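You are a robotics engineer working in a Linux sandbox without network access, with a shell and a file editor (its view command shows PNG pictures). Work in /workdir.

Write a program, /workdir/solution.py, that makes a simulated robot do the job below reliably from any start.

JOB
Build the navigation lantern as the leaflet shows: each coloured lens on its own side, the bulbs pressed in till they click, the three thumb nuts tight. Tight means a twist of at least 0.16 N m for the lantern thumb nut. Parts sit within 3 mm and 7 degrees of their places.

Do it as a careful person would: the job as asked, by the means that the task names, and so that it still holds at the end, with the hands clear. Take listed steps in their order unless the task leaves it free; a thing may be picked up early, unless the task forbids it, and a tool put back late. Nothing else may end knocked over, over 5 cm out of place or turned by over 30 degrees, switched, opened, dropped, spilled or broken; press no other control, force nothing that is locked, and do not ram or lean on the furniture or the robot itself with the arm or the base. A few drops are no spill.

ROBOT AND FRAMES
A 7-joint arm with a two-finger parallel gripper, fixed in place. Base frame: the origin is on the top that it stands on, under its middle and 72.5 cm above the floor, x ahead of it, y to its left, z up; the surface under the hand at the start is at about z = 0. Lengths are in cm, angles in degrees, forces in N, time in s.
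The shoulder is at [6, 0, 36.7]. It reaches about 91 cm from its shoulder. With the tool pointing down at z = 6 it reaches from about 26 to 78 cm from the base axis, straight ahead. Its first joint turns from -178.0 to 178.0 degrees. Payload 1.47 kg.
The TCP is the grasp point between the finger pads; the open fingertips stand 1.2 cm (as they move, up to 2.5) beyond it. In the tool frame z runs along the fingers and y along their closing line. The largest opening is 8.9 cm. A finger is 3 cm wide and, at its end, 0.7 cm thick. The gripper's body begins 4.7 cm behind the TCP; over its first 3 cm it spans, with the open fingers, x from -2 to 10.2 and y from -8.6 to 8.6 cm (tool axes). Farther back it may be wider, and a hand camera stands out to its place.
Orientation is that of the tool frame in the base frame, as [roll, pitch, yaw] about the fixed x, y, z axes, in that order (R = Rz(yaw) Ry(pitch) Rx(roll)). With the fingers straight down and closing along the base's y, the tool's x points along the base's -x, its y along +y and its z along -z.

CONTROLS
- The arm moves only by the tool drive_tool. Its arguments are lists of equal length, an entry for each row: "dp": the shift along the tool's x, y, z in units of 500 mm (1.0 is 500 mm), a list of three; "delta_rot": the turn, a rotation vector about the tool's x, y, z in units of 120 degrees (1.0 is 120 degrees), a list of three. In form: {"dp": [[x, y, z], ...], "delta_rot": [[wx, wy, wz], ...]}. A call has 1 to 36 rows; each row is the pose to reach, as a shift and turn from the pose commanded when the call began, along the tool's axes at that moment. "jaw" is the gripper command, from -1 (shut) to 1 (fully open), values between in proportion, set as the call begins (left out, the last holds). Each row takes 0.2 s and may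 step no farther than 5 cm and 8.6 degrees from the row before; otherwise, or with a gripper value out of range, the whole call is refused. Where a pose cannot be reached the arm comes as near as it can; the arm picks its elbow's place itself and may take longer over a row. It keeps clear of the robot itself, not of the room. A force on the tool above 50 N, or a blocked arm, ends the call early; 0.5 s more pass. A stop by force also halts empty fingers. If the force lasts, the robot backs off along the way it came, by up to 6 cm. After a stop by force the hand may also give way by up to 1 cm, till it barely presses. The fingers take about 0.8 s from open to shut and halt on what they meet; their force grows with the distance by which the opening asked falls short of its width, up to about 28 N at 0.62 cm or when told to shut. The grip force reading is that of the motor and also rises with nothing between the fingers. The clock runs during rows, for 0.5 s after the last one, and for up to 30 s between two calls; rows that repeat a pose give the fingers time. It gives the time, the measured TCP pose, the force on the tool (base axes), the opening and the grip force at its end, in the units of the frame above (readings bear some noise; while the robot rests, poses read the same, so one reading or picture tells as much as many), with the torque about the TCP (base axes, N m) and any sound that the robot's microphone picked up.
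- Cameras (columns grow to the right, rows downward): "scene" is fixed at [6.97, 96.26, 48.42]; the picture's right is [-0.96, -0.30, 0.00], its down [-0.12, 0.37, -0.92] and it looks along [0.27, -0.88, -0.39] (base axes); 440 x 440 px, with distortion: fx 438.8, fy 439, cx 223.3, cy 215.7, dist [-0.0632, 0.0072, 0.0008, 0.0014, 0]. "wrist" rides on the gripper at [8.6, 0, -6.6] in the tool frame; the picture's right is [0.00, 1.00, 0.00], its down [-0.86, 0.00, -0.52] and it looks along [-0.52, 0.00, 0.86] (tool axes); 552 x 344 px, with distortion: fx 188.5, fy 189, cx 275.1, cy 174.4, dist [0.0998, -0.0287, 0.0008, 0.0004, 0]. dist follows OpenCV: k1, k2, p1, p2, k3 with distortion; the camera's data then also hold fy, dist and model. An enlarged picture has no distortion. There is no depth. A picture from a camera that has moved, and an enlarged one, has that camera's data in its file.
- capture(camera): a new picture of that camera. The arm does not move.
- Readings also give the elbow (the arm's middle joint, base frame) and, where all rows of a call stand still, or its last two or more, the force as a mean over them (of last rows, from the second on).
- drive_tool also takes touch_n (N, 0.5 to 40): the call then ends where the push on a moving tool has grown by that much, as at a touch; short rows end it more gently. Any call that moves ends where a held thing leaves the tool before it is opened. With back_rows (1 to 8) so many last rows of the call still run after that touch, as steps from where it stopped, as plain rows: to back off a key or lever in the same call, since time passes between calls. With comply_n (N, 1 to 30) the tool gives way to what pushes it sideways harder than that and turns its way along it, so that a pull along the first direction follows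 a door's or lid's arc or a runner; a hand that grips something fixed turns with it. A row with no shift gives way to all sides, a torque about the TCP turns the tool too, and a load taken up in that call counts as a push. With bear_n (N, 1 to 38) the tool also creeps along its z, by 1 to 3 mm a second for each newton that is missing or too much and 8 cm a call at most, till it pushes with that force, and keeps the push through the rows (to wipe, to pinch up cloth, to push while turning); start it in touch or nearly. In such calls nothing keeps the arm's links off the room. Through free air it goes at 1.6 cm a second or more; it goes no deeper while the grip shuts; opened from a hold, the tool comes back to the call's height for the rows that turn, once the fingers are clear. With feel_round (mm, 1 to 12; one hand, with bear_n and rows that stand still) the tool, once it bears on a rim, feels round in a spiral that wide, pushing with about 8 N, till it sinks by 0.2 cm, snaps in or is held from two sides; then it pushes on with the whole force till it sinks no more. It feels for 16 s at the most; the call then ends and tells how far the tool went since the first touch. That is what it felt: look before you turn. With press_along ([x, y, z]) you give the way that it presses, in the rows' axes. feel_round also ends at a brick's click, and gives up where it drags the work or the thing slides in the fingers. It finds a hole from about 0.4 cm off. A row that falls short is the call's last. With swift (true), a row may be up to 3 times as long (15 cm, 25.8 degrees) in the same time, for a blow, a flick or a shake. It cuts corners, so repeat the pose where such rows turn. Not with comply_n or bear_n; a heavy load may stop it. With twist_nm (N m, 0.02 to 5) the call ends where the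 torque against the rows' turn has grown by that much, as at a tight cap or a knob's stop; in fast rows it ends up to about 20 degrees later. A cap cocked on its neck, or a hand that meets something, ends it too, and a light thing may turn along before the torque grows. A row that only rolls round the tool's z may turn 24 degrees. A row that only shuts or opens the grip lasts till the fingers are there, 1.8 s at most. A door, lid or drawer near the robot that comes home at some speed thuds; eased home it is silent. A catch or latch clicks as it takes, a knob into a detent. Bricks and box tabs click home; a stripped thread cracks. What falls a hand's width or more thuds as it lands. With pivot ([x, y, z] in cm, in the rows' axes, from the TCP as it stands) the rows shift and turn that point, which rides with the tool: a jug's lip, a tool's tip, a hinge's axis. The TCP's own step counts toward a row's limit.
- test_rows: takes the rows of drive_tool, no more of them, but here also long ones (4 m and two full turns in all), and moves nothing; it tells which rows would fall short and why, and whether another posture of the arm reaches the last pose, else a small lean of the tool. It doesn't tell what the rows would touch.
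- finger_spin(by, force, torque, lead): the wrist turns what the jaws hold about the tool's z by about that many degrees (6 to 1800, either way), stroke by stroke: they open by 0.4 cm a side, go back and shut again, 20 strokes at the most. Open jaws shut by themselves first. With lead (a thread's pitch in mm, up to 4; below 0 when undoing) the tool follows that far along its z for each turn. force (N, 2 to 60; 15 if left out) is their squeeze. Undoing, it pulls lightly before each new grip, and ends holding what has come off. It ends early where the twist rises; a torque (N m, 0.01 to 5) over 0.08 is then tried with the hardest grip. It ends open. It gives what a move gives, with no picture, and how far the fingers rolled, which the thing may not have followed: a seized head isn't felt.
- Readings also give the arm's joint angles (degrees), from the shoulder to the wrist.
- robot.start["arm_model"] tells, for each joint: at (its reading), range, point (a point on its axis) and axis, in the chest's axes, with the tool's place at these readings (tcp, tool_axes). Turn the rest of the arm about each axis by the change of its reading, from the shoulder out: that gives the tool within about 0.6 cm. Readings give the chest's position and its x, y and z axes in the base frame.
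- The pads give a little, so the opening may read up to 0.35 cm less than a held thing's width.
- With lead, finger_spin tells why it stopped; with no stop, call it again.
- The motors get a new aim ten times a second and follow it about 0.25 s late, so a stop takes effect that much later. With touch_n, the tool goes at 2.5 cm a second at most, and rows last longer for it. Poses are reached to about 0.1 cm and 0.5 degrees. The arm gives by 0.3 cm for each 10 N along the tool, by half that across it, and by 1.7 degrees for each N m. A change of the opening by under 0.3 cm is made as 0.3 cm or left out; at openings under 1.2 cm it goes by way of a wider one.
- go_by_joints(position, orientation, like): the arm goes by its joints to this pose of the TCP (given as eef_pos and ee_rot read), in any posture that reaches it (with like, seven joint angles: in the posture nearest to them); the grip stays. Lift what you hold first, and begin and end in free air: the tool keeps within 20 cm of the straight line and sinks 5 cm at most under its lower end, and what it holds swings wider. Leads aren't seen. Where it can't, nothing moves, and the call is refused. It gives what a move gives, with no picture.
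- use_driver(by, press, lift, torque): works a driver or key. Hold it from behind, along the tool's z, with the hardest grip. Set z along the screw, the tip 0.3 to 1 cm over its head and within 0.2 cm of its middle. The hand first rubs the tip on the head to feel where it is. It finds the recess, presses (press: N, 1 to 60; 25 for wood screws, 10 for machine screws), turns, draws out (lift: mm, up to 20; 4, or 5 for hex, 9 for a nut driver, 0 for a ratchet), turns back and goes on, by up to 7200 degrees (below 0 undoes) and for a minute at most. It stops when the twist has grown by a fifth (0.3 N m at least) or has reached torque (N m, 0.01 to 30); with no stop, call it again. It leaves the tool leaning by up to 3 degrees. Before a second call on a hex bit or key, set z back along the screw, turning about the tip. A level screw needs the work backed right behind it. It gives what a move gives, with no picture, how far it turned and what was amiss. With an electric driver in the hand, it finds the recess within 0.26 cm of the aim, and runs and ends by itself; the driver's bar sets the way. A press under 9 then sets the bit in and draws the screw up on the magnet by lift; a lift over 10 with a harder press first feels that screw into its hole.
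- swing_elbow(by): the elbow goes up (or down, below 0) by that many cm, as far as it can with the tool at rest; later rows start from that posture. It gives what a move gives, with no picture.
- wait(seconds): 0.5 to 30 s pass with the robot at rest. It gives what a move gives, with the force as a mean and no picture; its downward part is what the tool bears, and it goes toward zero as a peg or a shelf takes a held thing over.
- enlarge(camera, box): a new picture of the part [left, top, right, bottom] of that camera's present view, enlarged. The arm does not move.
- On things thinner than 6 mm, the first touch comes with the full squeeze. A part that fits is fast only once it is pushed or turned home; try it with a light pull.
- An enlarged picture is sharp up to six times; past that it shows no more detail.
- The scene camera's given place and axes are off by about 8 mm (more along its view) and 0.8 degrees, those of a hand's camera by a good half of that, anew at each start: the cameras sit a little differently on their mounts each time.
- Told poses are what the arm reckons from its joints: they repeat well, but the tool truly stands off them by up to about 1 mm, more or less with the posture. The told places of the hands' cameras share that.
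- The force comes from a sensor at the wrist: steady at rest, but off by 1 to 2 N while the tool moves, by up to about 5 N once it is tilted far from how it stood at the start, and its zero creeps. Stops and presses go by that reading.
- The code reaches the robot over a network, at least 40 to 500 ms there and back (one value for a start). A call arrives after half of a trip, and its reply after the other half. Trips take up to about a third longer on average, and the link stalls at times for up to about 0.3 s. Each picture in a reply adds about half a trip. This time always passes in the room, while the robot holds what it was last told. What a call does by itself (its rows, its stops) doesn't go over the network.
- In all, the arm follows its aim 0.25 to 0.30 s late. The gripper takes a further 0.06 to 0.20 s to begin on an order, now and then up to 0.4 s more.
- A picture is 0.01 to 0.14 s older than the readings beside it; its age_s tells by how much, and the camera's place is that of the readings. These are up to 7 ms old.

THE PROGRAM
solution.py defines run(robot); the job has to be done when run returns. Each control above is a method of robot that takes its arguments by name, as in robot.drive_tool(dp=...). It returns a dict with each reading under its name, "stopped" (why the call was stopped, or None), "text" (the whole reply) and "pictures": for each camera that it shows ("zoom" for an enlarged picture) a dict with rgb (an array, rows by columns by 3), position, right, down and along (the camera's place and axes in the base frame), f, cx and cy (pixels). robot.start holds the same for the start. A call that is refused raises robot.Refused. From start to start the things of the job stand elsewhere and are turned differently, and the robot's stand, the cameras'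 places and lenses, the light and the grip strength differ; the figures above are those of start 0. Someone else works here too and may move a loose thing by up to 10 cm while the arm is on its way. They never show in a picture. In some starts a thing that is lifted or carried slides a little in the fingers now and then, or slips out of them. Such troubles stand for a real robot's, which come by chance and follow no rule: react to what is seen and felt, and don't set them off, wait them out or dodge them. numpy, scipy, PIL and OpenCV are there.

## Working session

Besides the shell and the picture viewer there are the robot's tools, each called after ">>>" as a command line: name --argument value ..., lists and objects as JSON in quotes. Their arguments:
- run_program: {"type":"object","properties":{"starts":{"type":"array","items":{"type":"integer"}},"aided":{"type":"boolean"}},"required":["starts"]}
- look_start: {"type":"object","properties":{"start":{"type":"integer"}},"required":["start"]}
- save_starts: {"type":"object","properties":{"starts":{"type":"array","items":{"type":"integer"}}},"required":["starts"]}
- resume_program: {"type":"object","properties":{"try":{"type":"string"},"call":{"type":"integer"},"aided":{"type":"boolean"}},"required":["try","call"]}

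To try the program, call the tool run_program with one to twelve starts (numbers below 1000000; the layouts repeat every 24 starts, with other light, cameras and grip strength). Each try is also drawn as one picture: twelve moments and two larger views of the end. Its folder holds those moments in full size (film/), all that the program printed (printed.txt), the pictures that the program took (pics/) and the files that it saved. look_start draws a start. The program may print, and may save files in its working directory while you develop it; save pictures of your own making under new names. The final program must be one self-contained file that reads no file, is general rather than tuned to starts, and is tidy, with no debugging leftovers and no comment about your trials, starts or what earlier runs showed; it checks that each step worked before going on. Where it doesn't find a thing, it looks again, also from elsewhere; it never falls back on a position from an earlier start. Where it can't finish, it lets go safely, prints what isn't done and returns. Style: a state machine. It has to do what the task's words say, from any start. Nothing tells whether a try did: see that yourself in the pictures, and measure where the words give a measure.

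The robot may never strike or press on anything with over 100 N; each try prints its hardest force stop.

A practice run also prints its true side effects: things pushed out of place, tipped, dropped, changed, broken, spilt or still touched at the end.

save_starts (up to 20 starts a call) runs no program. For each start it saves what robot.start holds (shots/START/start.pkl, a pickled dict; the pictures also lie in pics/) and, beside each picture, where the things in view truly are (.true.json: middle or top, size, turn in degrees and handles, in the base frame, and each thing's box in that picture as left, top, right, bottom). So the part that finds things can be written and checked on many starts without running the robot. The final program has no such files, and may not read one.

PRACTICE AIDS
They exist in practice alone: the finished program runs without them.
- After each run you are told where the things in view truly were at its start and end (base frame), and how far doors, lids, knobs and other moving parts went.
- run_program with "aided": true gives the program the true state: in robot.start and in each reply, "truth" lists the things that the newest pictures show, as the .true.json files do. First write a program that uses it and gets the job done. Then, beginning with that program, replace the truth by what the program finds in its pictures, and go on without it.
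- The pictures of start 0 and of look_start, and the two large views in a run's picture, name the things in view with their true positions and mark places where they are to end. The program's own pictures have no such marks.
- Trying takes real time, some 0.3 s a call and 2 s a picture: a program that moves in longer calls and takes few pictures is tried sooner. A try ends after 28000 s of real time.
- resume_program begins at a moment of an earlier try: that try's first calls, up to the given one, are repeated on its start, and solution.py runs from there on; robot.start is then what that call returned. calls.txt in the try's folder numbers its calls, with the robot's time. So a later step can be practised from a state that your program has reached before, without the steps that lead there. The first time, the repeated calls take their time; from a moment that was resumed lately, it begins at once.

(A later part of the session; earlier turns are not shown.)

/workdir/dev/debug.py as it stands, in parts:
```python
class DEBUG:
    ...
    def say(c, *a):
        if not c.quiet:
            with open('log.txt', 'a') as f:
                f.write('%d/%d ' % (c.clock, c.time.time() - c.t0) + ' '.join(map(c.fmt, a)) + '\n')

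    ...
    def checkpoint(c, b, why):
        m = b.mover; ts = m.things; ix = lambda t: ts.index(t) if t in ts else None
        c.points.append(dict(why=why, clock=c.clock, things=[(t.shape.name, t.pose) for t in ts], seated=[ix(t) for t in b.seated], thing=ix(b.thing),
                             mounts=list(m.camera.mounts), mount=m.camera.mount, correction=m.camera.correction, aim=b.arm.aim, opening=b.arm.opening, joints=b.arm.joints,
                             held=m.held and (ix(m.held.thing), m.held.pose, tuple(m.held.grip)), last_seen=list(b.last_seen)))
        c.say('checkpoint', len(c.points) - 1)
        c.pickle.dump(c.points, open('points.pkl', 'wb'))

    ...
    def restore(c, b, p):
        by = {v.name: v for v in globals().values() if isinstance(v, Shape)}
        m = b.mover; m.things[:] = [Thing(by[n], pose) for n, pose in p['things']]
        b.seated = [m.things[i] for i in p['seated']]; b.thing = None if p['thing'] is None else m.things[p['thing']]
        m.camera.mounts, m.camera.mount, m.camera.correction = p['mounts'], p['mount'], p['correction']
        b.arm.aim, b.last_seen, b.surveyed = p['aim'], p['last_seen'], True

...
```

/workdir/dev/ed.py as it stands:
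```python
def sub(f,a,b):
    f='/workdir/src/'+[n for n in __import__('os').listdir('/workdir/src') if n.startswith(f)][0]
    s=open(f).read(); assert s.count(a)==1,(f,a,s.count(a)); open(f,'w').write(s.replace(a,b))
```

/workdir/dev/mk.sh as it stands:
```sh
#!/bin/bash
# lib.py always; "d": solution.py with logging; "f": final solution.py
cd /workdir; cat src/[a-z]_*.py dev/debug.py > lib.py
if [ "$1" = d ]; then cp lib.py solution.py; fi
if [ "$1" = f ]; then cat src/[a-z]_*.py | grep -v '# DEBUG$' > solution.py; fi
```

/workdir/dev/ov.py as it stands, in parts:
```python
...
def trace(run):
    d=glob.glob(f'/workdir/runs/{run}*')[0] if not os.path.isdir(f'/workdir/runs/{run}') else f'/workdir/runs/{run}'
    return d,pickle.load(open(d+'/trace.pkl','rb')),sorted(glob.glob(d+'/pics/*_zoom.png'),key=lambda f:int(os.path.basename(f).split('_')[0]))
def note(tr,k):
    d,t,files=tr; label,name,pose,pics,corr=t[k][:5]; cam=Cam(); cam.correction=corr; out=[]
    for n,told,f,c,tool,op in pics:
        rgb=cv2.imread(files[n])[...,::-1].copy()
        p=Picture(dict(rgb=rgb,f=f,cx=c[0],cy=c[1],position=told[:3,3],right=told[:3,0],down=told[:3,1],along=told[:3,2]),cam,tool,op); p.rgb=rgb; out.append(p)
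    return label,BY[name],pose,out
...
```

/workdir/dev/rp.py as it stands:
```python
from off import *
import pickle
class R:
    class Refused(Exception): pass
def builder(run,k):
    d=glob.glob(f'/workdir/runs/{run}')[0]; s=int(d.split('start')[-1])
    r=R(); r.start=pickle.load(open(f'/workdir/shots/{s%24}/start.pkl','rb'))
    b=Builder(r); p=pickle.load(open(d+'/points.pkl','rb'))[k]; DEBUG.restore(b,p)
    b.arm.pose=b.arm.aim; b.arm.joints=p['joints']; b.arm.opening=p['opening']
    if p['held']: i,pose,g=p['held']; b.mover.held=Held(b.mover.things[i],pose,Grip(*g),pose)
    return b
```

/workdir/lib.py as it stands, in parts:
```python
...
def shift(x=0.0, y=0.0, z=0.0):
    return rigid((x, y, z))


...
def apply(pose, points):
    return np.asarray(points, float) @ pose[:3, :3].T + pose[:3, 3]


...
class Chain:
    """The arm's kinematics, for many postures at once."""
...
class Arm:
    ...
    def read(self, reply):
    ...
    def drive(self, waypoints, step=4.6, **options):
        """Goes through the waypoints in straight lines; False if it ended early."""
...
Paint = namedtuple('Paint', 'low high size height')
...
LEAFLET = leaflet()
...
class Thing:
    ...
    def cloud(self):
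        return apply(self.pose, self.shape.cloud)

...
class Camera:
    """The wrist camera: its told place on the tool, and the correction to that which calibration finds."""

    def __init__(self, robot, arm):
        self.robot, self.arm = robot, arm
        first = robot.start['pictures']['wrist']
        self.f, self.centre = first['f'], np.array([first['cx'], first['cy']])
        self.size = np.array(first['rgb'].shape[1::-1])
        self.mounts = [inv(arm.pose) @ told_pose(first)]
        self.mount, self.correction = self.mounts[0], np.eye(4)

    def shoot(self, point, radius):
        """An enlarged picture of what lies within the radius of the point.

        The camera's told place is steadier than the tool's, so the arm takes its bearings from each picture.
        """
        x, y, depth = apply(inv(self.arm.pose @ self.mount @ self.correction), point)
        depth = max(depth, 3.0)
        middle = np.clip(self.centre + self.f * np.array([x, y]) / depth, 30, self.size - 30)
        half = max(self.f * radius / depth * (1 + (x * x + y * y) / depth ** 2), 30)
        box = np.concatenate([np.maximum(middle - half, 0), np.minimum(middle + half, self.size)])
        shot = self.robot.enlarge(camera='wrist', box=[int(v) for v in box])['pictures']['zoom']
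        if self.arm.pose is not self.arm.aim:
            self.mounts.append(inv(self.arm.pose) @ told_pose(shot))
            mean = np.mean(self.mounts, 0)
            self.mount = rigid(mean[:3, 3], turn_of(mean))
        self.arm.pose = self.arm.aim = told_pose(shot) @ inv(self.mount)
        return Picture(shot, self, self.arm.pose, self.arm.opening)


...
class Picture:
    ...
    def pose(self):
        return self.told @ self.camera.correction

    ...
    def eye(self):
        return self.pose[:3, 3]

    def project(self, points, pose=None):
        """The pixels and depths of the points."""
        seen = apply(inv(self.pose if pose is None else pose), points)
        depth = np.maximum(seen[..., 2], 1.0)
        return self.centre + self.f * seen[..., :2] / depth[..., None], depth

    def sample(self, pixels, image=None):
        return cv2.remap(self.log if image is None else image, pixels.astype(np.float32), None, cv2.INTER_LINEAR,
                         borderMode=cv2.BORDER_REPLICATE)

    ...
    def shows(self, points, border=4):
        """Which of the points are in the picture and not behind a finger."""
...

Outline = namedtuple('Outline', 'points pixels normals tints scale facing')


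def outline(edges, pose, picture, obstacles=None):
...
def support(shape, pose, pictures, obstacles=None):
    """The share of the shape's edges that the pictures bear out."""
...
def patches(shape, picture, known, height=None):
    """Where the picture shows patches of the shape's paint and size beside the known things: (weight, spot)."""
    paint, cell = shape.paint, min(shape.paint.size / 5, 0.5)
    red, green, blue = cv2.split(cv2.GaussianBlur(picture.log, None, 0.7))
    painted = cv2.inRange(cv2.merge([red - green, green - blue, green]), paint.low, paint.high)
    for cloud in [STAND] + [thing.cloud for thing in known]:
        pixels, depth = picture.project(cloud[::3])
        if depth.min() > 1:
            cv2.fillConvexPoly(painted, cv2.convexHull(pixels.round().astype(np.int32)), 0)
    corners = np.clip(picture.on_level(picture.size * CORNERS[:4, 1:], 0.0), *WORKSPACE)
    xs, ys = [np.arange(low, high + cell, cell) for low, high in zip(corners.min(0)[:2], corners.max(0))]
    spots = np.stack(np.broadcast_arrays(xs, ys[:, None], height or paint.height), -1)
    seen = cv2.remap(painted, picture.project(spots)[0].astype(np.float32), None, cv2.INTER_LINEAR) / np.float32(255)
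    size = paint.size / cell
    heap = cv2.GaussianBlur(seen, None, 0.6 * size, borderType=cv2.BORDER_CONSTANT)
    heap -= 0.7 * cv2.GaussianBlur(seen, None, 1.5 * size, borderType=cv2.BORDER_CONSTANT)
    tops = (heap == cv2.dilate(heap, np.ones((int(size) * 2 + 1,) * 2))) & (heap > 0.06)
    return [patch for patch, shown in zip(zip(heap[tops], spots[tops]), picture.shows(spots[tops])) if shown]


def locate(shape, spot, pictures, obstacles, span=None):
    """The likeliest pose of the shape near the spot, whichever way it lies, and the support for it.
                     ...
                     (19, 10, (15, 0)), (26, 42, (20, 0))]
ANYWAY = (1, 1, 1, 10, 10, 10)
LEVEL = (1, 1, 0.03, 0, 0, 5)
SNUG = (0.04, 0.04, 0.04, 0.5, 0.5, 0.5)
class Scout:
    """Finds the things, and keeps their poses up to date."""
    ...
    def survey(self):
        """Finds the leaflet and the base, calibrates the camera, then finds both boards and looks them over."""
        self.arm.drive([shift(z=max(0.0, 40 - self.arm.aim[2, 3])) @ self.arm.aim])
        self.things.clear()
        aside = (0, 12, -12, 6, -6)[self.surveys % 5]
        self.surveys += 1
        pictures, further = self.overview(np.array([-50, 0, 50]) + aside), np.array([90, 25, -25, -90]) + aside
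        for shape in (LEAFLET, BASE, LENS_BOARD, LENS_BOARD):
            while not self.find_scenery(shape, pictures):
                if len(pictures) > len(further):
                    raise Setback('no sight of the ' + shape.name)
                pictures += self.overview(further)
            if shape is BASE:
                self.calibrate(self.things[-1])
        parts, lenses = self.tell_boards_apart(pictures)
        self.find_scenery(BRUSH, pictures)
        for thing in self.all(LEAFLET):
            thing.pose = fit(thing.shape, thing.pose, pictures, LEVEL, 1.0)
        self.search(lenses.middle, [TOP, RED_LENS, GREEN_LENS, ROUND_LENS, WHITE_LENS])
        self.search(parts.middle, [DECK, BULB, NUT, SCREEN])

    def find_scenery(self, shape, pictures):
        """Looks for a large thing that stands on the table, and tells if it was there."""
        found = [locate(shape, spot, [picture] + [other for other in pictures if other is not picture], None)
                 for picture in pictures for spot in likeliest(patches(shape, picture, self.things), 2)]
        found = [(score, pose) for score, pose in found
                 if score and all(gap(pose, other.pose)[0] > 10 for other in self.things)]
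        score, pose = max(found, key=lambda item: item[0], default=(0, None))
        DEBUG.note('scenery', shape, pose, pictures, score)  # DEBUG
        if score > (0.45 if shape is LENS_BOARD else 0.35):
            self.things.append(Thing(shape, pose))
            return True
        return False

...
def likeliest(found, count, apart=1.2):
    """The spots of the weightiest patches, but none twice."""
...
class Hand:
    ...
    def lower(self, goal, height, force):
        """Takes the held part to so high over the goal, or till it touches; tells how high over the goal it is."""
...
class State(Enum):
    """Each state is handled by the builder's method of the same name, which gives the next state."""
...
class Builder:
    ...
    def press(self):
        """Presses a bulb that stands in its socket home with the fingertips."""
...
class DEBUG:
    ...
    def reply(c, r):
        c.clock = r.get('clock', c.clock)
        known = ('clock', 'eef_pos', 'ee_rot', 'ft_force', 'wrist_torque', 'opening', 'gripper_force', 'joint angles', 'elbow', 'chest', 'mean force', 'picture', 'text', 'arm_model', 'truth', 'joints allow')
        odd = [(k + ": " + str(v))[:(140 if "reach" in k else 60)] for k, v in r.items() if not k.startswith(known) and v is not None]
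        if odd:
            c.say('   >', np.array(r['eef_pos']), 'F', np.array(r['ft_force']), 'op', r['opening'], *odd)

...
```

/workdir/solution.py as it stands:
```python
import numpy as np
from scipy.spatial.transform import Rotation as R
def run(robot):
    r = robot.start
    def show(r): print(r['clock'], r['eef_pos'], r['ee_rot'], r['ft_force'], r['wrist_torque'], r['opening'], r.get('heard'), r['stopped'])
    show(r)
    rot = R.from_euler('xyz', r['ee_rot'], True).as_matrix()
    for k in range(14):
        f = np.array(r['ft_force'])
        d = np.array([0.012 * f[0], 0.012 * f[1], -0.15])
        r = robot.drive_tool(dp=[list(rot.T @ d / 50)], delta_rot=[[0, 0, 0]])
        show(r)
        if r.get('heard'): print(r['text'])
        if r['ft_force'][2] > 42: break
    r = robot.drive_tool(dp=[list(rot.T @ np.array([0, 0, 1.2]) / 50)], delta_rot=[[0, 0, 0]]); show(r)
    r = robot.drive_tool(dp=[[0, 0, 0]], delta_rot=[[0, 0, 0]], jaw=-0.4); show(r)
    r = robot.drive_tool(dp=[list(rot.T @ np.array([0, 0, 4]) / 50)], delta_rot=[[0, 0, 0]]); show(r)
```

>>> resume_program --try "029_start24" --call 133

```text
start 24: the program ran to its end; ended at 273 s after 17 calls; force stops 0; side effects: none; picture: runs/030_start24/film.png
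truly, at the start (base frame, cm): lantern base middle [32.4, 7.0, 7.5], turned 88.0 degrees; red port lens middle [20.5, 23.0, 3.2], turned -90.0 degrees; light screen middle [20.5, -10.5, 3.1], turned -90.0 degrees; white stern lens middle [26.6, 25.5, 3.2], turned 85.0 degrees; light screen middle [20.5, -18.5, 3.1], turned -90.0 degrees; light screen middle [20.5, -26.5, 3.1], turned -90.0 degrees; middle deck middle [39.3, -15.4, 2.6], turned -90.0 degrees; round anchor lens middle [40.0, 21.6, 3.2], turned 105.0 degrees; lantern top middle [37.6, 43.0, 2.6], turned 38.0 degrees; lantern bulb middle [31.8, -4.1, 0.8], turned 63.0 degrees; lantern bulb middle [28.8, -17.2, 1.7], turned -39.0 degrees; lantern bulb middle [26.5, -21.5, 2.7], turned -90.0 degrees; lantern bulb middle [31.5, -35.5, 0.8], turned 12.0 degrees; lantern thumb nut middle [38.0, -24.9, 1.7], turned 97.0 degrees; lantern thumb nut middle [33.3, -31.0, 1.7], turned -25.0 degrees; lantern thumb nut middle [42.7, -29.1, 1.7], turned 151.0 degrees
truly, at the end (base frame, cm): lantern base middle [32.3, 7.0, 7.5], turned 88.0 degrees; red port lens middle [20.5, 23.0, 3.2], turned -90.0 degrees; light screen middle [20.5, -10.5, 3.1], turned -90.0 degrees; white stern lens middle [26.6, 25.5, 3.2], turned 85.0 degrees; light screen middle [20.5, -18.5, 3.1], turned -90.0 degrees; light screen middle [20.5, -26.5, 3.1], turned -90.0 degrees; middle deck middle [39.3, -15.4, 2.6], turned -89.0 degrees; round anchor lens middle [40.0, 21.6, 3.2], turned 105.0 degrees; lantern top middle [37.6, 43.0, 2.6], turned 38.0 degrees; lantern bulb middle [31.8, -4.1, 0.8], turned 63.0 degrees; lantern bulb middle [28.9, -17.4, 1.7], turned -67.0 degrees; lantern bulb middle [33.9, 9.2, 5.2], turned -55.0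 degrees; lantern bulb middle [29.5, 7.0, 5.3], turned 69.0 degrees; lantern thumb nut middle [38.0, -24.9, 1.7], turned 97.0 degrees; lantern thumb nut middle [33.3, -31.0, 1.7], turned -25.0 degrees; lantern thumb nut middle [42.7, -29.1, 1.7], turned 151.0 degrees
255.1 [29.67, 7.05, 8.16] [179.9, -0.3, 58.4] [-0.8, 0.1, 0.1] [-0.05, -0.06, 0.0] 1.55 None stopped in row 4: the force on the tool changed by as much as was asked; the commanded pose now lies on the row's line, as far along as the tool got
256.0 [29.67, 7.0, 8.15] [180.0, -0.4, 58.5] [-0.7, 0.5, 1.4] [0.04, -0.02, -0.01] 1.55 None None
257.0 [29.68, 7.04, 8.13] [179.9, -0.3, 58.4] [-2.5, -2.3, 11.6] [-0.05, 0.0, -0.01] 1.55 None None
258.0 [29.67, 7.05, 8.13] [179.9, -0.4, 58.4] [-3.8, -1.8, 17.9] [-0.02, 0.06, -0.02] 1.55 None None
259.0 [29.69, 7.08, 8.0] [179.8, -0.5, 58.5] [-6.2, -0.1, 27.2] [0.03, 0.17, 0.0] 1.55 None None
260.0 [29.7, 7.09, 7.93] [179.7, -0.5, 58.4] [-5.1, -1.0, 27.5] [-0.04, 0.09, -0.01] 1.55 None None
261.0 [29.64, 7.12, 7.76] [179.7, -0.6, 58.5] [-5.2, 1.1, 29.4] [0.09, 0.09, -0.01] 1.55 snap None
clock: 261.0
eef_pos: [29.64, 7.12, 7.76]
ee_rot: [179.7, -0.6, 58.5]
ft_force: [-5.2, 1.1, 29.4]
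wrist_torque: [0.09, 0.09, -0.01]
opening: 1.55
gripper_force: 25.8
joint angles: [3.2, 1.9, 12.4, 173.3, -3.2, 4.2, -39.8]
elbow: [12.0, 1.5, 65.79]
joints allow a turn about the tool's z of: [270.0, -190.0]
chest position: [0.01, 0.01, 36.72]
chest axes: [[1.0, 0.0, 0.0003], [0.0, 1.0, 0.0001], [-0.0003, -0.0001, 1.0]]
heard: snap
262.0 [29.63, 7.12, 7.67] [179.6, -0.6, 58.4] [-5.3, 0.9, 30.1] [0.07, 0.04, -0.02] 1.55 None None
263.0 [29.62, 7.12, 7.56] [179.5, -0.7, 58.3] [-3.7, -0.4, 30.2] [0.02, 0.07, -0.01] 1.55 None None
264.0 [29.64, 7.15, 7.41] [179.5, -0.7, 58.4] [-2.7, -0.4, 29.5] [0.01, 0.05, 0.0] 1.55 None None
265.0 [29.61, 7.09, 7.3] [179.4, -0.8, 58.4] [-3.0, 1.1, 31.8] [0.09, 0.02, -0.02] 1.55 None None
266.0 [29.61, 7.09, 7.28] [179.4, -0.8, 58.3] [-1.8, -1.7, 31.5] [0.0, 0.03, -0.01] 1.55 None None
266.9 [29.6, 7.1, 7.18] [179.3, -0.9, 58.4] [-1.6, 1.0, 32.4] [0.06, 0.09, -0.02] 1.55 None None
267.9 [29.6, 7.11, 7.14] [179.4, -0.8, 58.4] [-3.1, 2.1, 37.4] [0.12, 0.18, -0.06] 1.55 None None
268.9 [29.6, 7.11, 7.14] [179.4, -0.8, 58.4] [-2.7, 1.0, 42.2] [0.11, 0.3, -0.02] 1.55 None None
270.0 [29.48, 7.07, 7.42] [179.4, -1.0, 58.4] [6.1, 1.5, -0.2] [0.03, -0.24, 0.0] 1.55 pop None
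271.8 [29.48, 7.06, 7.4] [179.4, -1.0, 58.3] [-0.5, 0.3, -0.3] [-0.03, -0.09, 0.0] 2.63 None None
273.0 [29.02, 7.01, 11.2] [179.8, -0.6, 58.4] [-0.2, -0.3, 0.4] [0.05, -0.05, 0.0] 2.63 None None
```

```bash
cd /workdir; cat runs/02[5-9]*/log.txt | grep -o "heard: .*" | sort | uniq -c; grep -B3 -h "heard: [^s]" runs/029*/log.txt | cut -c1-140 | head -30; cat dev/t17.py
```

```text
     24 heard: snap
      1 heard: snap hardest press of base, trunk or arm so far: 52 N stops so far: 1 stopped in row 4: the force on the tool changed by as much a
      6 heard: snap stopped in row 4: the force on the tool changed by as much a
      1 heard: thud stopped in row 9: the held thing left the tool; the commande
from rp import *
from ov import trace,note
import json
def lg(px): 
    l=np.log(px.reshape(-1,3)+12.); return np.median(np.c_[l[:,0]-l[:,1],l[:,1]-l[:,2],l[:,1]],0)
for d in sorted(glob.glob('/workdir/runs/02[79]_start*')):
    run=os.path.basename(d); tr=trace(run); k=[i for i,t in enumerate(tr[1]) if t[1]=='leaflet'][-1]
    _,_,pose,pics=note(tr,k)
    if run.endswith('t25'): pose=builder('029_start25',0).mover.things and None or shift(50.5,-26,0); pics=note(tr,0)[3]
    body=np.median([lg(p.rgb[-7:-2,220:330]) for p in pics],0)
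    pts=apply(pose,LEAFLET.cloud[::7]); v=[]
    for p in pics:
        s=p.shows(pts)
        if s.sum()>50: 
            l=p.sample(p.project(pts[s])[0][None])[0]; v.append(l)
    l=np.concatenate(v); l=l[l[:,1]>np.percentile(l[:,1],50)]
    paper=np.median(np.c_[l[:,0]-l[:,1],l[:,1]-l[:,2],l[:,1]],0)
    print(run[:3],run[9:].rjust(2),'body',body.round(3),'paper',paper.round(3),(paper-body).round(3))
```

```bash
cd /workdir/dev; cat > e40.py <<'EOF'
from ed import sub
sub('b_', """        self.chain = Chain(robot.start)
        self.read(robot.start)
""", """        self.chain = Chain(robot.start)
        self.clicked = False
        self.read(robot.start)
""")
sub('b_', """        self.text = reply['text']
""", """        self.text, sound = reply['text'], reply.get('heard') or ''
        self.clicked = ('snap' in sound or self.clicked) and 'pop' not in sound
""")
sub('b_', """    def jaw(self, opening):""", """    def press(self, depth):
        \"\"\"Pushes straight down, ever harder and giving way sideways, till something clicks.\"\"\"
        lowest = self.aim[2, 3] - depth
        while not self.clicked and self.force[2] < HARDEST_PRESS - 2 and self.aim[2, 3] > lowest:
            step = np.clip((HARDEST_PRESS - self.force[2]) / 100, 0.04, 0.2)
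            if not self.drive([shift(*0.01 * self.force[:2] * (self.force[2] > 5), -step) @ self.aim]):
                break
            DEBUG.say('pressed', self.pose[:3, 3], self.force)  # DEBUG

    def jaw(self, opening):""")
sub('b_', "FULL_OPENING = 8.89\n", "FULL_OPENING, HARDEST_PRESS = 8.89, 47.0\n")
sub('l_', """            height = hand.lower(goal, -0.3, 22)
            if 'snap' not in self.arm.text and height < home:
                height = hand.lower(goal, -0.5, 36)
""", """            height = hand.lower(goal, -0.2, 15)
""")
sub('l_', """        self.counts['tries'] = self.counts['slides'] = 0
""", """        self.counts['tries'] = self.counts['slides'] = 0
        self.arm.clicked = False
""")
sub('l_', """        if shape is BULB and norm(off[:2]) < 0.35 and 0.25 < off[2] < 1.3:
            return State.PRESS
""", """        if shape is BULB and norm(off[:2]) < 0.35 and abs(off[2]) < 1.3 and not (self.arm.clicked and off[2] < 0.25):
            return State.PRESS
""")
sub('l_', """        self.arm.drive([shift(z=-0.8) @ goal @ grasp], step=0.4, touch_n=38)
""", """        self.arm.clicked = False
        self.arm.drive([goal @ grasp], step=0.5, touch_n=6)
        self.arm.press(3.0)
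""")
sub('l_', """        self.seated.append(thing)
        self.counts.clear()
""", """        self.seated.append(thing)
        self.arm.clicked = False
        self.counts.clear()
""")
EOF
python e40.py; cd ..; python dev/t17.py 2>&1 | tail -3; cd dev; python t17.py | tail -26
```

```text
029 43 body [-0.074  0.     4.025] paper [-0.026  0.06   5.332] [0.048 0.06  1.306]
029 45 body [-0.039 -0.044  4.248] paper [-0.009  0.034  5.385] [0.029 0.078 1.137]
029 46 body [-0.028 -0.015  5.549] paper [-0.031  0.021  5.247] [-0.003  0.036 -0.302]
027 10 body [-0.075 -0.029  4.234] paper [-0.031  0.042  5.368] [0.044 0.071 1.133]
027 11 body [-0.047 -0.034  4.111] paper [-0.013  0.045  5.29 ] [0.034 0.08  1.179]
027 12 body [ 0.    -0.004  5.557] paper [0.003 0.045 5.24 ] [ 0.003  0.049 -0.317]
027 13 body [ 0.    -0.038  4.159] paper [0.022 0.042 5.327] [0.022 0.079 1.168]
027 14 body [ 0.019 -0.017  3.951] paper [0.039 0.059 5.208] [0.02  0.077 1.256]
027 16 body [-0.018 -0.035  4.078] paper [0.005 0.05  5.226] [0.023 0.085 1.148]
027  2 body [-0.054 -0.038  4.094] paper [-0.02   0.035  5.281] [0.035 0.073 1.187]
027 20 body [0.029 0.    5.342] paper [0.037 0.041 5.25 ] [ 0.008  0.041 -0.092]
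027 23 body [-0.016 -0.031  4.234] paper [0.009 0.049 5.392] [0.025 0.079 1.158]
027  3 body [-0.049 -0.059  4.159] paper [-0.02   0.022  5.363] [0.028 0.08  1.204]
027  7 body [-0.016  0.     4.007] paper [0.018 0.068 5.237] [0.034 0.068 1.23 ]
027  8 body [-0.004  0.     5.481] paper [0.015 0.062 5.242] [ 0.019  0.062 -0.239]
029 24 body [0.062 0.03  5.451] paper [0.059 0.077 5.246] [-0.003  0.047 -0.205]
029 25 body [-0.043 -0.011  5.517] paper [-0.05   0.021  5.365] [-0.007  0.033 -0.153]
029 28 body [-0.007 -0.049  4.205] paper [0.018 0.034 5.357] [0.025 0.083 1.152]
029 29 body [-0.073 -0.066  4.143] paper [-0.042  0.015  5.301] [0.031 0.081 1.158]
029 30 body [-0.043 -0.034  4.174] paper [-0.005  0.042  5.43 ] [0.038 0.076 1.255]
029 33 body [-0.054 -0.056  4.111] paper [-0.028  0.027  5.292] [0.026 0.082 1.182]
029 39 body [-0.048 -0.047  4.159] paper [-0.022  0.043  5.329] [0.026 0.089 1.17 ]
029 41 body [-0.019 -0.013  5.46 ] paper [-0.019  0.015  5.161] [ 0.     0.028 -0.299]
029 42 body [-0.05  -0.05   4.174] paper [-0.017  0.029  5.322] [0.032 0.08  1.148]
029 43 body [-0.074  0.     4.025] paper [-0.026  0.06   5.332] [0.048 0.06  1.306]
029 45 body [-0.039 -0.044  4.248] paper [-0.009  0.034  5.385] [0.029 0.078 1.137]
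029 46 body [-0.028 -0.015  5.549] paper [-0.031  0.021  5.247] [-0.003  0.036 -0.302]
```

```bash
cd /workdir/dev; ls ../runs/029_start25/pics | head -4; cat > t19.py <<'EOF'
from rp import *
from ov import trace,note
from PIL import Image
def lg(px): 
    l=np.log(px.reshape(-1,3)+12.).mean(0); return np.array([l[0]-l[1],l[1]-l[2],l[1]])
rows=[]
for d in sorted(glob.glob('/workdir/runs/02[79]_start*')):
    run=os.path.basename(d); tr=trace(run); k=[i for i,t in enumerate(tr[1]) if t[1]=='leaflet'][-1]
    _,_,pose,pics=note(tr,k)
    if run.endswith('t25'): pose=shift(50.5,-26,0); pics=note(tr,0)[3]
    body=np.median([lg(p.rgb[-7:-2,220:330]) for p in pics],0)
    f=glob.glob(d+'/pics/000_wrist.png')
    st=lg(np.array(Image.open(f[0]).convert('RGB'))[-7:-2,220:330]) if f else np.zeros(3)
    pts=apply(pose,LEAFLET.cloud[::7]); v=[]
    for p in pics:
        s=p.shows(pts)
        if s.sum()>50: v.append(p.sample(p.project(pts[s])[0][None])[0])
    l=np.concatenate(v); l=l[l[:,1]>np.percentile(l[:,1],50)]
    paper=np.median(np.c_[l[:,0]-l[:,1],l[:,1]-l[:,2],l[:,1]],0)
    rows.append(np.r_[body,st,paper])
rows=np.array(rows); print(rows[::3].round(3))
for o in (0,3):
    b=rows[:,o:o+3]; t=np.clip((b[:,2]-4.2)/1.2,0,1)[:,None]
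    cast=b[:,:2]-((1-t)*[-0.025,-0.031]+t*[0.002,0.005]); res=rows[:,6:8]-cast
    print(res.mean(0).round(3),res.std(0).round(3),np.ptp(res,axis=0).round(3),'raw',rows[:,6:8].std(0).round(3))
EOF
python t19.py
```

```text
000_scene.json
000_scene.png
000_wrist.json
000_wrist.png
[[-0.077 -0.03   4.429 -0.024  0.05   5.277 -0.031  0.042  5.368]
 [-0.035  0.01   4.285  0.206  0.345  5.355  0.022  0.042  5.327]
 [-0.116  0.01   4.226  0.214  0.327  5.299 -0.02   0.035  5.281]
 [-0.108 -0.011  4.244  0.247  0.305  4.755 -0.02   0.022  5.363]
 [ 0.061  0.029  5.454  0.069  0.089  5.104  0.059  0.077  5.246]
 [-0.084 -0.055  4.219 -0.056  0.003  5.211 -0.042  0.015  5.301]
 [-0.071  0.001  4.263  0.346  0.487  4.78  -0.022  0.043  5.329]
 [-0.088 -0.001  4.183 -0.113  0.018  5.453 -0.026  0.06   5.332]]
[0.023 0.029] [0.02 0.02] [0.077 0.075] raw [0.027 0.016]
[-0.08  -0.117] [0.131 0.159] [0.517 0.52 ] raw [0.027 0.016]
```

```bash
cd /workdir/dev; cat > t20.py <<'EOF'
from rp import *
from ov import trace,note
from PIL import Image
ims=[]
for run in ('029_start25','029_start43'):
    tr=trace(run); pics=note(tr,0)[3]
    a=np.array(Image.open(f'/workdir/runs/{run}/pics/000_wrist.png').convert('RGB')); b=pics[1].rgb
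    print(a.shape,b.shape)
    ims.append(np.hstack([a,cv2.resize(b,a.shape[1::-1])]))
Image.fromarray(np.vstack(ims)).save('/workdir/pics/v.png')
EOF
python t20.py
```

```text
(344, 552, 3) (347, 552, 3)
(344, 552, 3) (347, 552, 3)
```

View /workdir/pics/v.png

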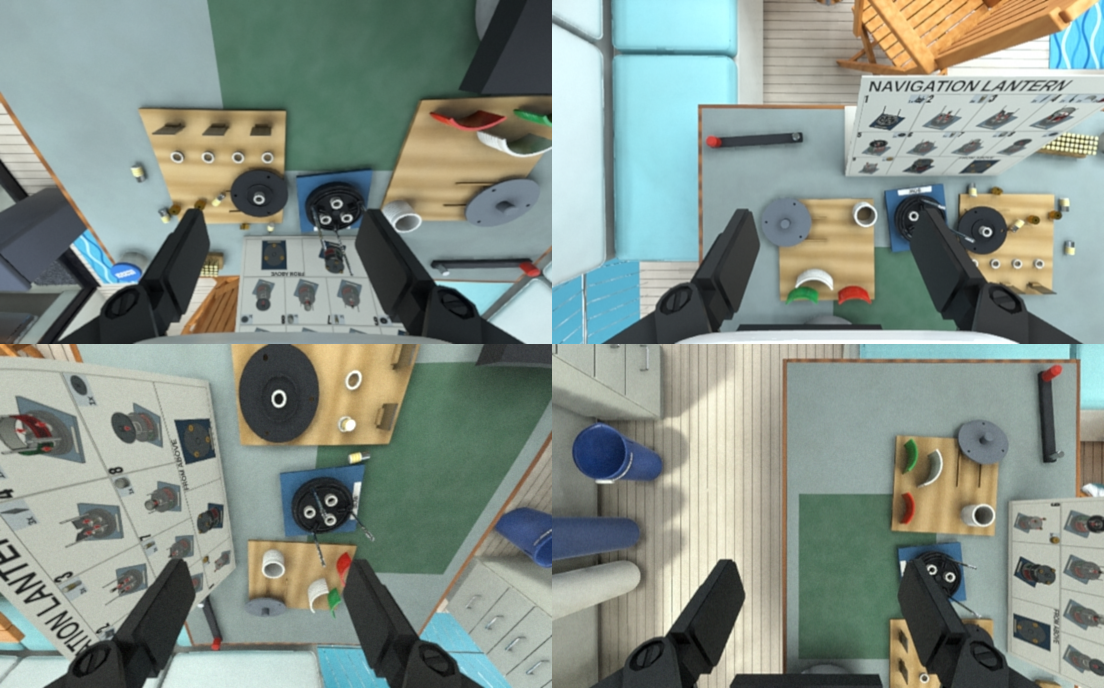

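```bash
cd /workdir/dev; cat ov.py | head -30; cat off.py; cat > t21.py <<'EOF'
from rp import *
from ov import trace,note
import lib
DEBUG.quiet=True
paints={'old':LEAFLET.paint,'wide':Paint((-0.075,-0.015,4.9),(0.085,0.11,5.5),16,12)}
for d in sorted(glob.glob('/workdir/runs/02[79]_start*')):
    run=os.path.basename(d); tr=trace(run); k=[i for i,t in enumerate(tr[1]) if t[1]=='leaflet'][-1]
    pose=note(tr,k)[2]; pics=note(tr,0)[3]
    if run.endswith('t25'):
        import json; pose=None
    out=[]
    for n,paint in paints.items():
        LEAFLET.paint=paint
        if pose is None:
            f=[locate(LEAFLET,s,[p]+[o for o in pics if o is not p],None) for p in pics for s in likeliest(patches(LEAFLET,p,[]),2)]
            out.append(np.round([s for s,_ in f],2)); continue
        mid=apply(pose,LEAFLET.middle)
        out.append([[int(norm((s-mid)[:2])) for s in likeliest(patches(LEAFLET,p,[]),3)] for p in pics])
    print(run[9:],*out)
EOF
../dev/mk.sh; OMP_NUM_THREADS=1 python t21.py
```

```text
"""ov.py RUN notes... : overlays; add r for raw"""
import sys; sys.path.insert(0,'/workdir/dev')
from off import *
import json
BY={v.name:v for v in list(globals().values()) if isinstance(v,Shape)}
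def trace(run):
    d=glob.glob(f'/workdir/runs/{run}*')[0] if not os.path.isdir(f'/workdir/runs/{run}') else f'/workdir/runs/{run}'
    return d,pickle.load(open(d+'/trace.pkl','rb')),sorted(glob.glob(d+'/pics/*_zoom.png'),key=lambda f:int(os.path.basename(f).split('_')[0]))
def note(tr,k):
    d,t,files=tr; label,name,pose,pics,corr=t[k][:5]; cam=Cam(); cam.correction=corr; out=[]
    for n,told,f,c,tool,op in pics:
        rgb=cv2.imread(files[n])[...,::-1].copy()
        p=Picture(dict(rgb=rgb,f=f,cx=c[0],cy=c[1],position=told[:3,3],right=told[:3,0],down=told[:3,1],along=told[:3,2]),cam,tool,op); p.rgb=rgb; out.append(p)
    return label,BY[name],pose,out
if __name__=='__main__':
    tr=trace(sys.argv[1]); ims=[]
    for a in sys.argv[2:]:
        label,shape,pose,pics=note(tr,int(a.rstrip('r')))
        for p in pics[:2]:
            im=draw(p,[(shape,pose)] if pose is not None and 'r' not in a else [],1)
            if pose is not None and 'r' not in a:
                for x,y in outline(shape.edges,pose,p).pixels: cv2.circle(im,(int(round(x*8)),int(round(y*8))),9,(255,0,255),-1,cv2.LINE_AA,3)
            h,w=im.shape[:2]; im=im[:, max(0,(w-h)//2-20):(w+h)//2+20]
            im=cv2.resize(im,(round(im.shape[1]*330/h),330),interpolation=cv2.INTER_AREA); c=np.zeros((330,370,3),np.uint8); c[:,:min(370,im.shape[1])]=im[:,:370]
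            cv2.putText(c,f'{a} {label}',(3,14),0,0.5,(255,255,0),1,cv2.LINE_AA); ims.append(c)
    cols=min(4,len(ims))
    while len(ims)%cols: ims.append(0*ims[0])
    cv2.imwrite('/workdir/pics/v.png',np.vstack([np.hstack(ims[i:i+cols]) for i in range(0,len(ims),cols)])[...,::-1])
import sys; sys.path.insert(0,'/workdir/dev')
from ld import *
from lib import *
import time
np.set_printoptions(suppress=True,linewidth=200,precision=3)
class Cam: pass
def pictures(s):
    data,truth,mount=load(s)
    cam=Cam(); cam.correction=np.eye(4)
    M=np.mean([inv(d['tool'])@told_pose(d['shot']) for d in data],0); cam.mount=rigid(M[:3,3],turn_of(M))
    out=[]
    for d in data:
        shot=dict(d['shot'],rgb=rgb(d)); p=Picture(shot,cam,told_pose(shot)@inv(cam.mount),d['opening']); p.rgb=shot['rgb']; p.tag=d['tag']; out.append(p)
    f=f'/workdir/dev/cal{s}.pkl'
    if os.path.exists(f): cam.correction,cam.base=pickle.load(open(f,'rb'))
    return cam,out,truth
def draw(pic,items,k=1,crop=None):
    im=cv2.resize(pic.rgb,None,fx=k,fy=k,interpolation=cv2.INTER_CUBIC) if k!=1 else pic.rgb.copy()
    for shape,pose in items:
        for p in outline(shape.edges,pose,pic).pixels:
            x,y=np.round((p+0.5)*k-0.5).astype(int); im[max(y,0):y+1+(k>1),max(x,0):x+1+(k>1)]=(255,0,255)
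    return im
def tri(*obs):
    A=np.zeros((3,3));b=np.zeros(3)
    for p,px in obs:
        d=unit(p.pose[:3,:3]@np.r_[(np.array(px)-p.centre)/p.f,1]); M=np.eye(3)-np.outer(d,d); A+=M; b+=M@p.eye
    return np.linalg.solve(A,b)
def ortho(p,frame,xs,ys,k):
    X,Y=np.meshgrid(np.arange(*xs,1/k),np.arange(*ys,1/k)); px=p.project(apply(frame,np.stack([X,Y,0*X],-1)))[0].astype(np.float32)
    return cv2.remap(p.rgb,px,None,cv2.INTER_CUBIC)
NAMES={'lantern base':BASE,'lantern bulb':BULB,'light screen':SCREEN,'red port lens':RED_LENS,'green starboard lens':GREEN_LENS,'white stern lens':WHITE_LENS,'middle deck':DECK,'round anchor lens':ROUND_LENS,'lantern top':TOP,'lantern thumb nut':NUT}
DEBUG.quiet=True
10 [[9, 67, 73], [5, 43], [96, 19]] [[9, 73, 66], [5, 42, 96], [109, 58, 18]]
11 [[9, 67, 71], [5], [100, 17, 121]] [[9, 72, 67], [5, 87], [111, 99, 17]]
12 [[6, 78], [3], [10, 104, 110]] [[69, 6], [7, 75, 42], [91, 10]]
13 [[7, 86, 82], [4], [6, 103, 101]] [[70, 9], [8, 22, 75], [91, 7]]
14 [[7, 53], [5, 38, 79], [104, 52, 8]] [[57, 12], [14, 38, 42], [103, 53, 11]]
16 [[8, 59, 68], [6], [8, 103, 109]] [[68, 13], [19, 31, 40], [91, 9, 50]]
2 [[83, 6], [57, 7], [6, 86]] [[82, 7, 42], [22, 57], [6, 86]]
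20 [[6, 55], [7, 76], [6, 46, 94]] [[60, 8], [13, 74, 31], [93, 46, 7]]
23 [[8], [4], [116, 22, 121]] [[56, 15], [2, 41, 96], [112, 57]]
3 [[87, 5, 51], [6, 67], [7, 84]] [[87, 5, 50], [18, 64], [7, 83]]
7 [[7], [7, 80], [105, 11, 106]] [[60, 10], [15, 78, 43], [92, 102, 47]]
8 [[6, 95], [7], [9, 113, 110]] [[80, 5], [59, 23], [70, 15]]
24 [[48, 25], [30, 45], [65, 12, 94]] [[10, 48, 98], [32, 4, 30], [9, 65, 94]]
25 [0.14 0.07 0.27 0.15 0.09 0.19] [0.16 0.62 0.28 0.62 0.13 0.24]
28 [[5, 105, 99], [4], [7, 89]] [[90, 4], [23, 60], [67, 8, 37]]
29 [[71, 74, 16], [40, 16], [93, 23]] [[8, 73, 71], [36, 5], [96, 15, 53]]
30 [[4, 75, 54], [111, 8, 109], [114, 141, 93]] [[6, 74, 54], [104, 104, 9], [95, 113, 138]]
33 [[92, 5, 54], [69, 14], [7, 79]] [[90, 6, 52], [66, 16], [7, 79]]
39 [[84, 7], [5, 56], [86, 6]] [[82, 7], [22, 55, 60], [87, 6, 41]]
41 [[99, 130, 28], [86, 13], [42, 8, 61]] [[130, 87, 100], [81, 13], [41, 9, 61]]
42 [[9, 72, 68], [4, 51], [99, 18, 126]] [[9, 72, 68], [5, 42, 91], [100, 19, 62]]
43 [[7, 75, 56], [7, 109, 109], [140, 93, 124]] [[7, 72, 55], [93, 7, 106], [93, 115, 140]]
45 [[77, 12], [4, 66], [99, 7]] [[75, 7], [4, 67], [98, 7, 54]]
46 [[69, 8, 71], [4], [94, 15, 124]] [[7, 69, 69], [7, 37], [95, 14, 50]]
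```

```bash
cd /workdir/dev; cat > e41.py <<'EOF'
from ed import sub
sub('e_', '''    """The wrist camera: its told place on the tool, and the correction to that which calibration finds."""''',
 '''    """The wrist camera: its told place on the tool, the correction that calibration finds, and its colour cast."""''')
sub('e_', """        self.mount, self.correction = self.mounts[0], np.eye(4)
""", """        self.mount, self.correction, self.cast = self.mounts[0], np.eye(4), (0, 0)
""")
sub('f_', """    red, green, blue = cv2.split(cv2.GaussianBlur(picture.log, None, 0.7))
    painted = cv2.inRange(cv2.merge([red - green, green - blue, green]), paint.low, paint.high)
""", """    colours = cv2.GaussianBlur(picture.log, None, 0.7)
    green = colours[..., 1:2]
    ratios = -np.diff(colours) - np.float32(picture.camera.cast) * (green < OVEREXPOSED)
    painted = cv2.inRange(np.dstack([ratios, green]), paint.low, paint.high)
""")
sub('f_', """Outline = namedtuple('Outline', 'points pixels normals tints scale facing')
""", """Outline = namedtuple('Outline', 'points pixels normals tints scale facing')
OVEREXPOSED = 5.55
""")
sub('h_', """            while not self.find_scenery(shape, pictures):
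""", """            while not (self.find_leaflet(pictures) if shape is LEAFLET else self.find_scenery(shape, pictures)):
""")
sub('h_', """    def find_scenery(self, shape, pictures):""", """    def find_leaflet(self, pictures):
        \"\"\"Looks for the leaflet as it would seem with several colour casts, and takes the true one from its paper.\"\"\"
        for self.camera.cast in COLOUR_CASTS:
            if self.find_scenery(LEAFLET, pictures):
                sheet = self.things[-1].cloud[::7]
                colours = np.concatenate([picture.sample(picture.project(sheet)[0][None])[0, picture.shows(sheet)]
                                          for picture in pictures])
                paper = colours[colours[:, 1] >= np.median(colours[:, 1])]
                self.camera.cast = np.median(-np.diff(paper), 0) - PAPER
                DEBUG.say('cast', self.camera.cast * 100)  # DEBUG
                return True
        return False

    def find_scenery(self, shape, pictures):""")
sub('h_', """ANYWAY = (1, 1, 1, 10, 10, 10)
""", """# Casts and paper as the logarithms of red over green, and of green over blue.
COLOUR_CASTS, PAPER = [(0, 0), (-0.045, -0.02), (0.045, 0.025), (-0.045, 0.025), (0.045, -0.02)], (0, 0.042)
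ANYWAY = (1, 1, 1, 10, 10, 10)
""")
EOF
python e41.py; ./mk.sh; sed -i 's/^class Cam: pass/class Cam: cast=(0,0)/' off.py
sed -i "s/mounts=list(m.camera.mounts),/cast=m.camera.cast, mounts=list(m.camera.mounts),/; s/b.arm.aim, b.last_seen, b.surveyed = p\['aim'\], p\['last_seen'\], True/b.arm.aim, b.last_seen, b.surveyed, m.camera.cast = p['aim'], p['last_seen'], True, p.get('cast', (0, 0))/" debug.py; ./mk.sh
cat > t22.py <<'EOF'
from rp import *
from ov import trace,note
from collections import defaultdict
import types
W=defaultdict(list)
for d in sorted(glob.glob('/workdir/runs/02[79]_start*')):
    run=os.path.basename(d); tr=trace(run); pics=note(tr,0)[3]
    cam=pics[0].camera
    sc=Scout(types.SimpleNamespace(arm=None,camera=cam,things=[]))
    t=time.time(); ok=sc.find_leaflet(pics); cast=cam.cast
    print(run[9:],ok,np.round(cast,3),'%.0fs'%(time.time()-t),end='; ')
    for k,t in enumerate(tr[1]):
        if t[0] in('examine','scenery') and t[2] is not None and t[1]!='leaflet':
            label,shape,pose,ps=note(tr,k)
            if support(shape,pose,ps)<(0.7 if label=='examine' else 0.45): continue
            w=[]
            for c in ((0,0),cast):
                ps[0].camera.cast=c
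                w.append(max([a for p in ps for a,s in patches(shape,p,[]) if norm((s-apply(pose,shape.middle))[:2])<1+0.7*shape.radius],default=0))
            W[shape.name].append(w)
print()
for n,w in W.items():
    w=np.array(w); print(n,len(w),'mean',w.mean(0).round(2),'p10',np.percentile(w,10,axis=0).round(2),'zeros',(w==0).sum(0))
EOF
OMP_NUM_THREADS=1 python t22.py
```

```text
10 True [-0.031 -0.   ] 2s; 11 True [-0.013  0.003] 2s; 12 True [0.003 0.003] 2s; 13 True [ 0.022 -0.   ] 2s; 14 True [0.039 0.017] 2s; 16 True [0.005 0.008] 2s; 2 True [-0.02  -0.007] 3s; 20 True [ 0.037 -0.001] 2s; 23 True [0.009 0.007] 2s; 3 True [-0.02 -0.02] 3s; 7 True [0.018 0.026] 2s; 8 True [0.015 0.02 ] 2s; 24 True [0.059 0.035] 3s; 25 True [-0.049 -0.021] 5s; 28 True [ 0.018 -0.008] 2s; 29 True [-0.042 -0.027] 2s; 30 True [-0.006 -0.001] 3s; 33 True [-0.028 -0.015] 3s; 39 True [-0.022  0.001] 3s; 41 True [-0.019 -0.027] 3s; 42 True [-0.017 -0.013] 3s; 43 True [-0.026  0.018] 3s; 45 True [-0.009 -0.008] 3s; 46 True [-0.031 -0.021] 2s; 
lantern base 28 mean [0.12 0.12] p10 [0.12 0.11] zeros [0 0]
lens board 46 mean [0.38 0.39] p10 [0.35 0.34] zeros [0 0]
red port lens 23 mean [0.29 0.29] p10 [0.25 0.24] zeros [0 0]
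green starboard lens 24 mean [0.3 0.3] p10 [0.23 0.23] zeros [0 0]
round anchor lens 31 mean [0.11 0.12] p10 [0. 0.] zeros [7 7]
white stern lens 24 mean [0.13 0.14] p10 [0.07 0.07] zeros [1 0]
middle deck 23 mean [0.53 0.53] p10 [0.53 0.53] zeros [0 0]
bulb 96 mean [0.22 0.21] p10 [0. 0.] zeros [21 22]
thumb nut 69 mean [0.55 0.55] p10 [0.5 0.5] zeros [0 0]
light screen 79 mean [0.33 0.34] p10 [0.19 0.25] zeros [1 1]
lantern top 22 mean [0.54 0.54] p10 [0.51 0.51] zeros [0 0]
brush 20 mean [0.22 0.24] p10 [0.12 0.19] zeros [0 0]
```

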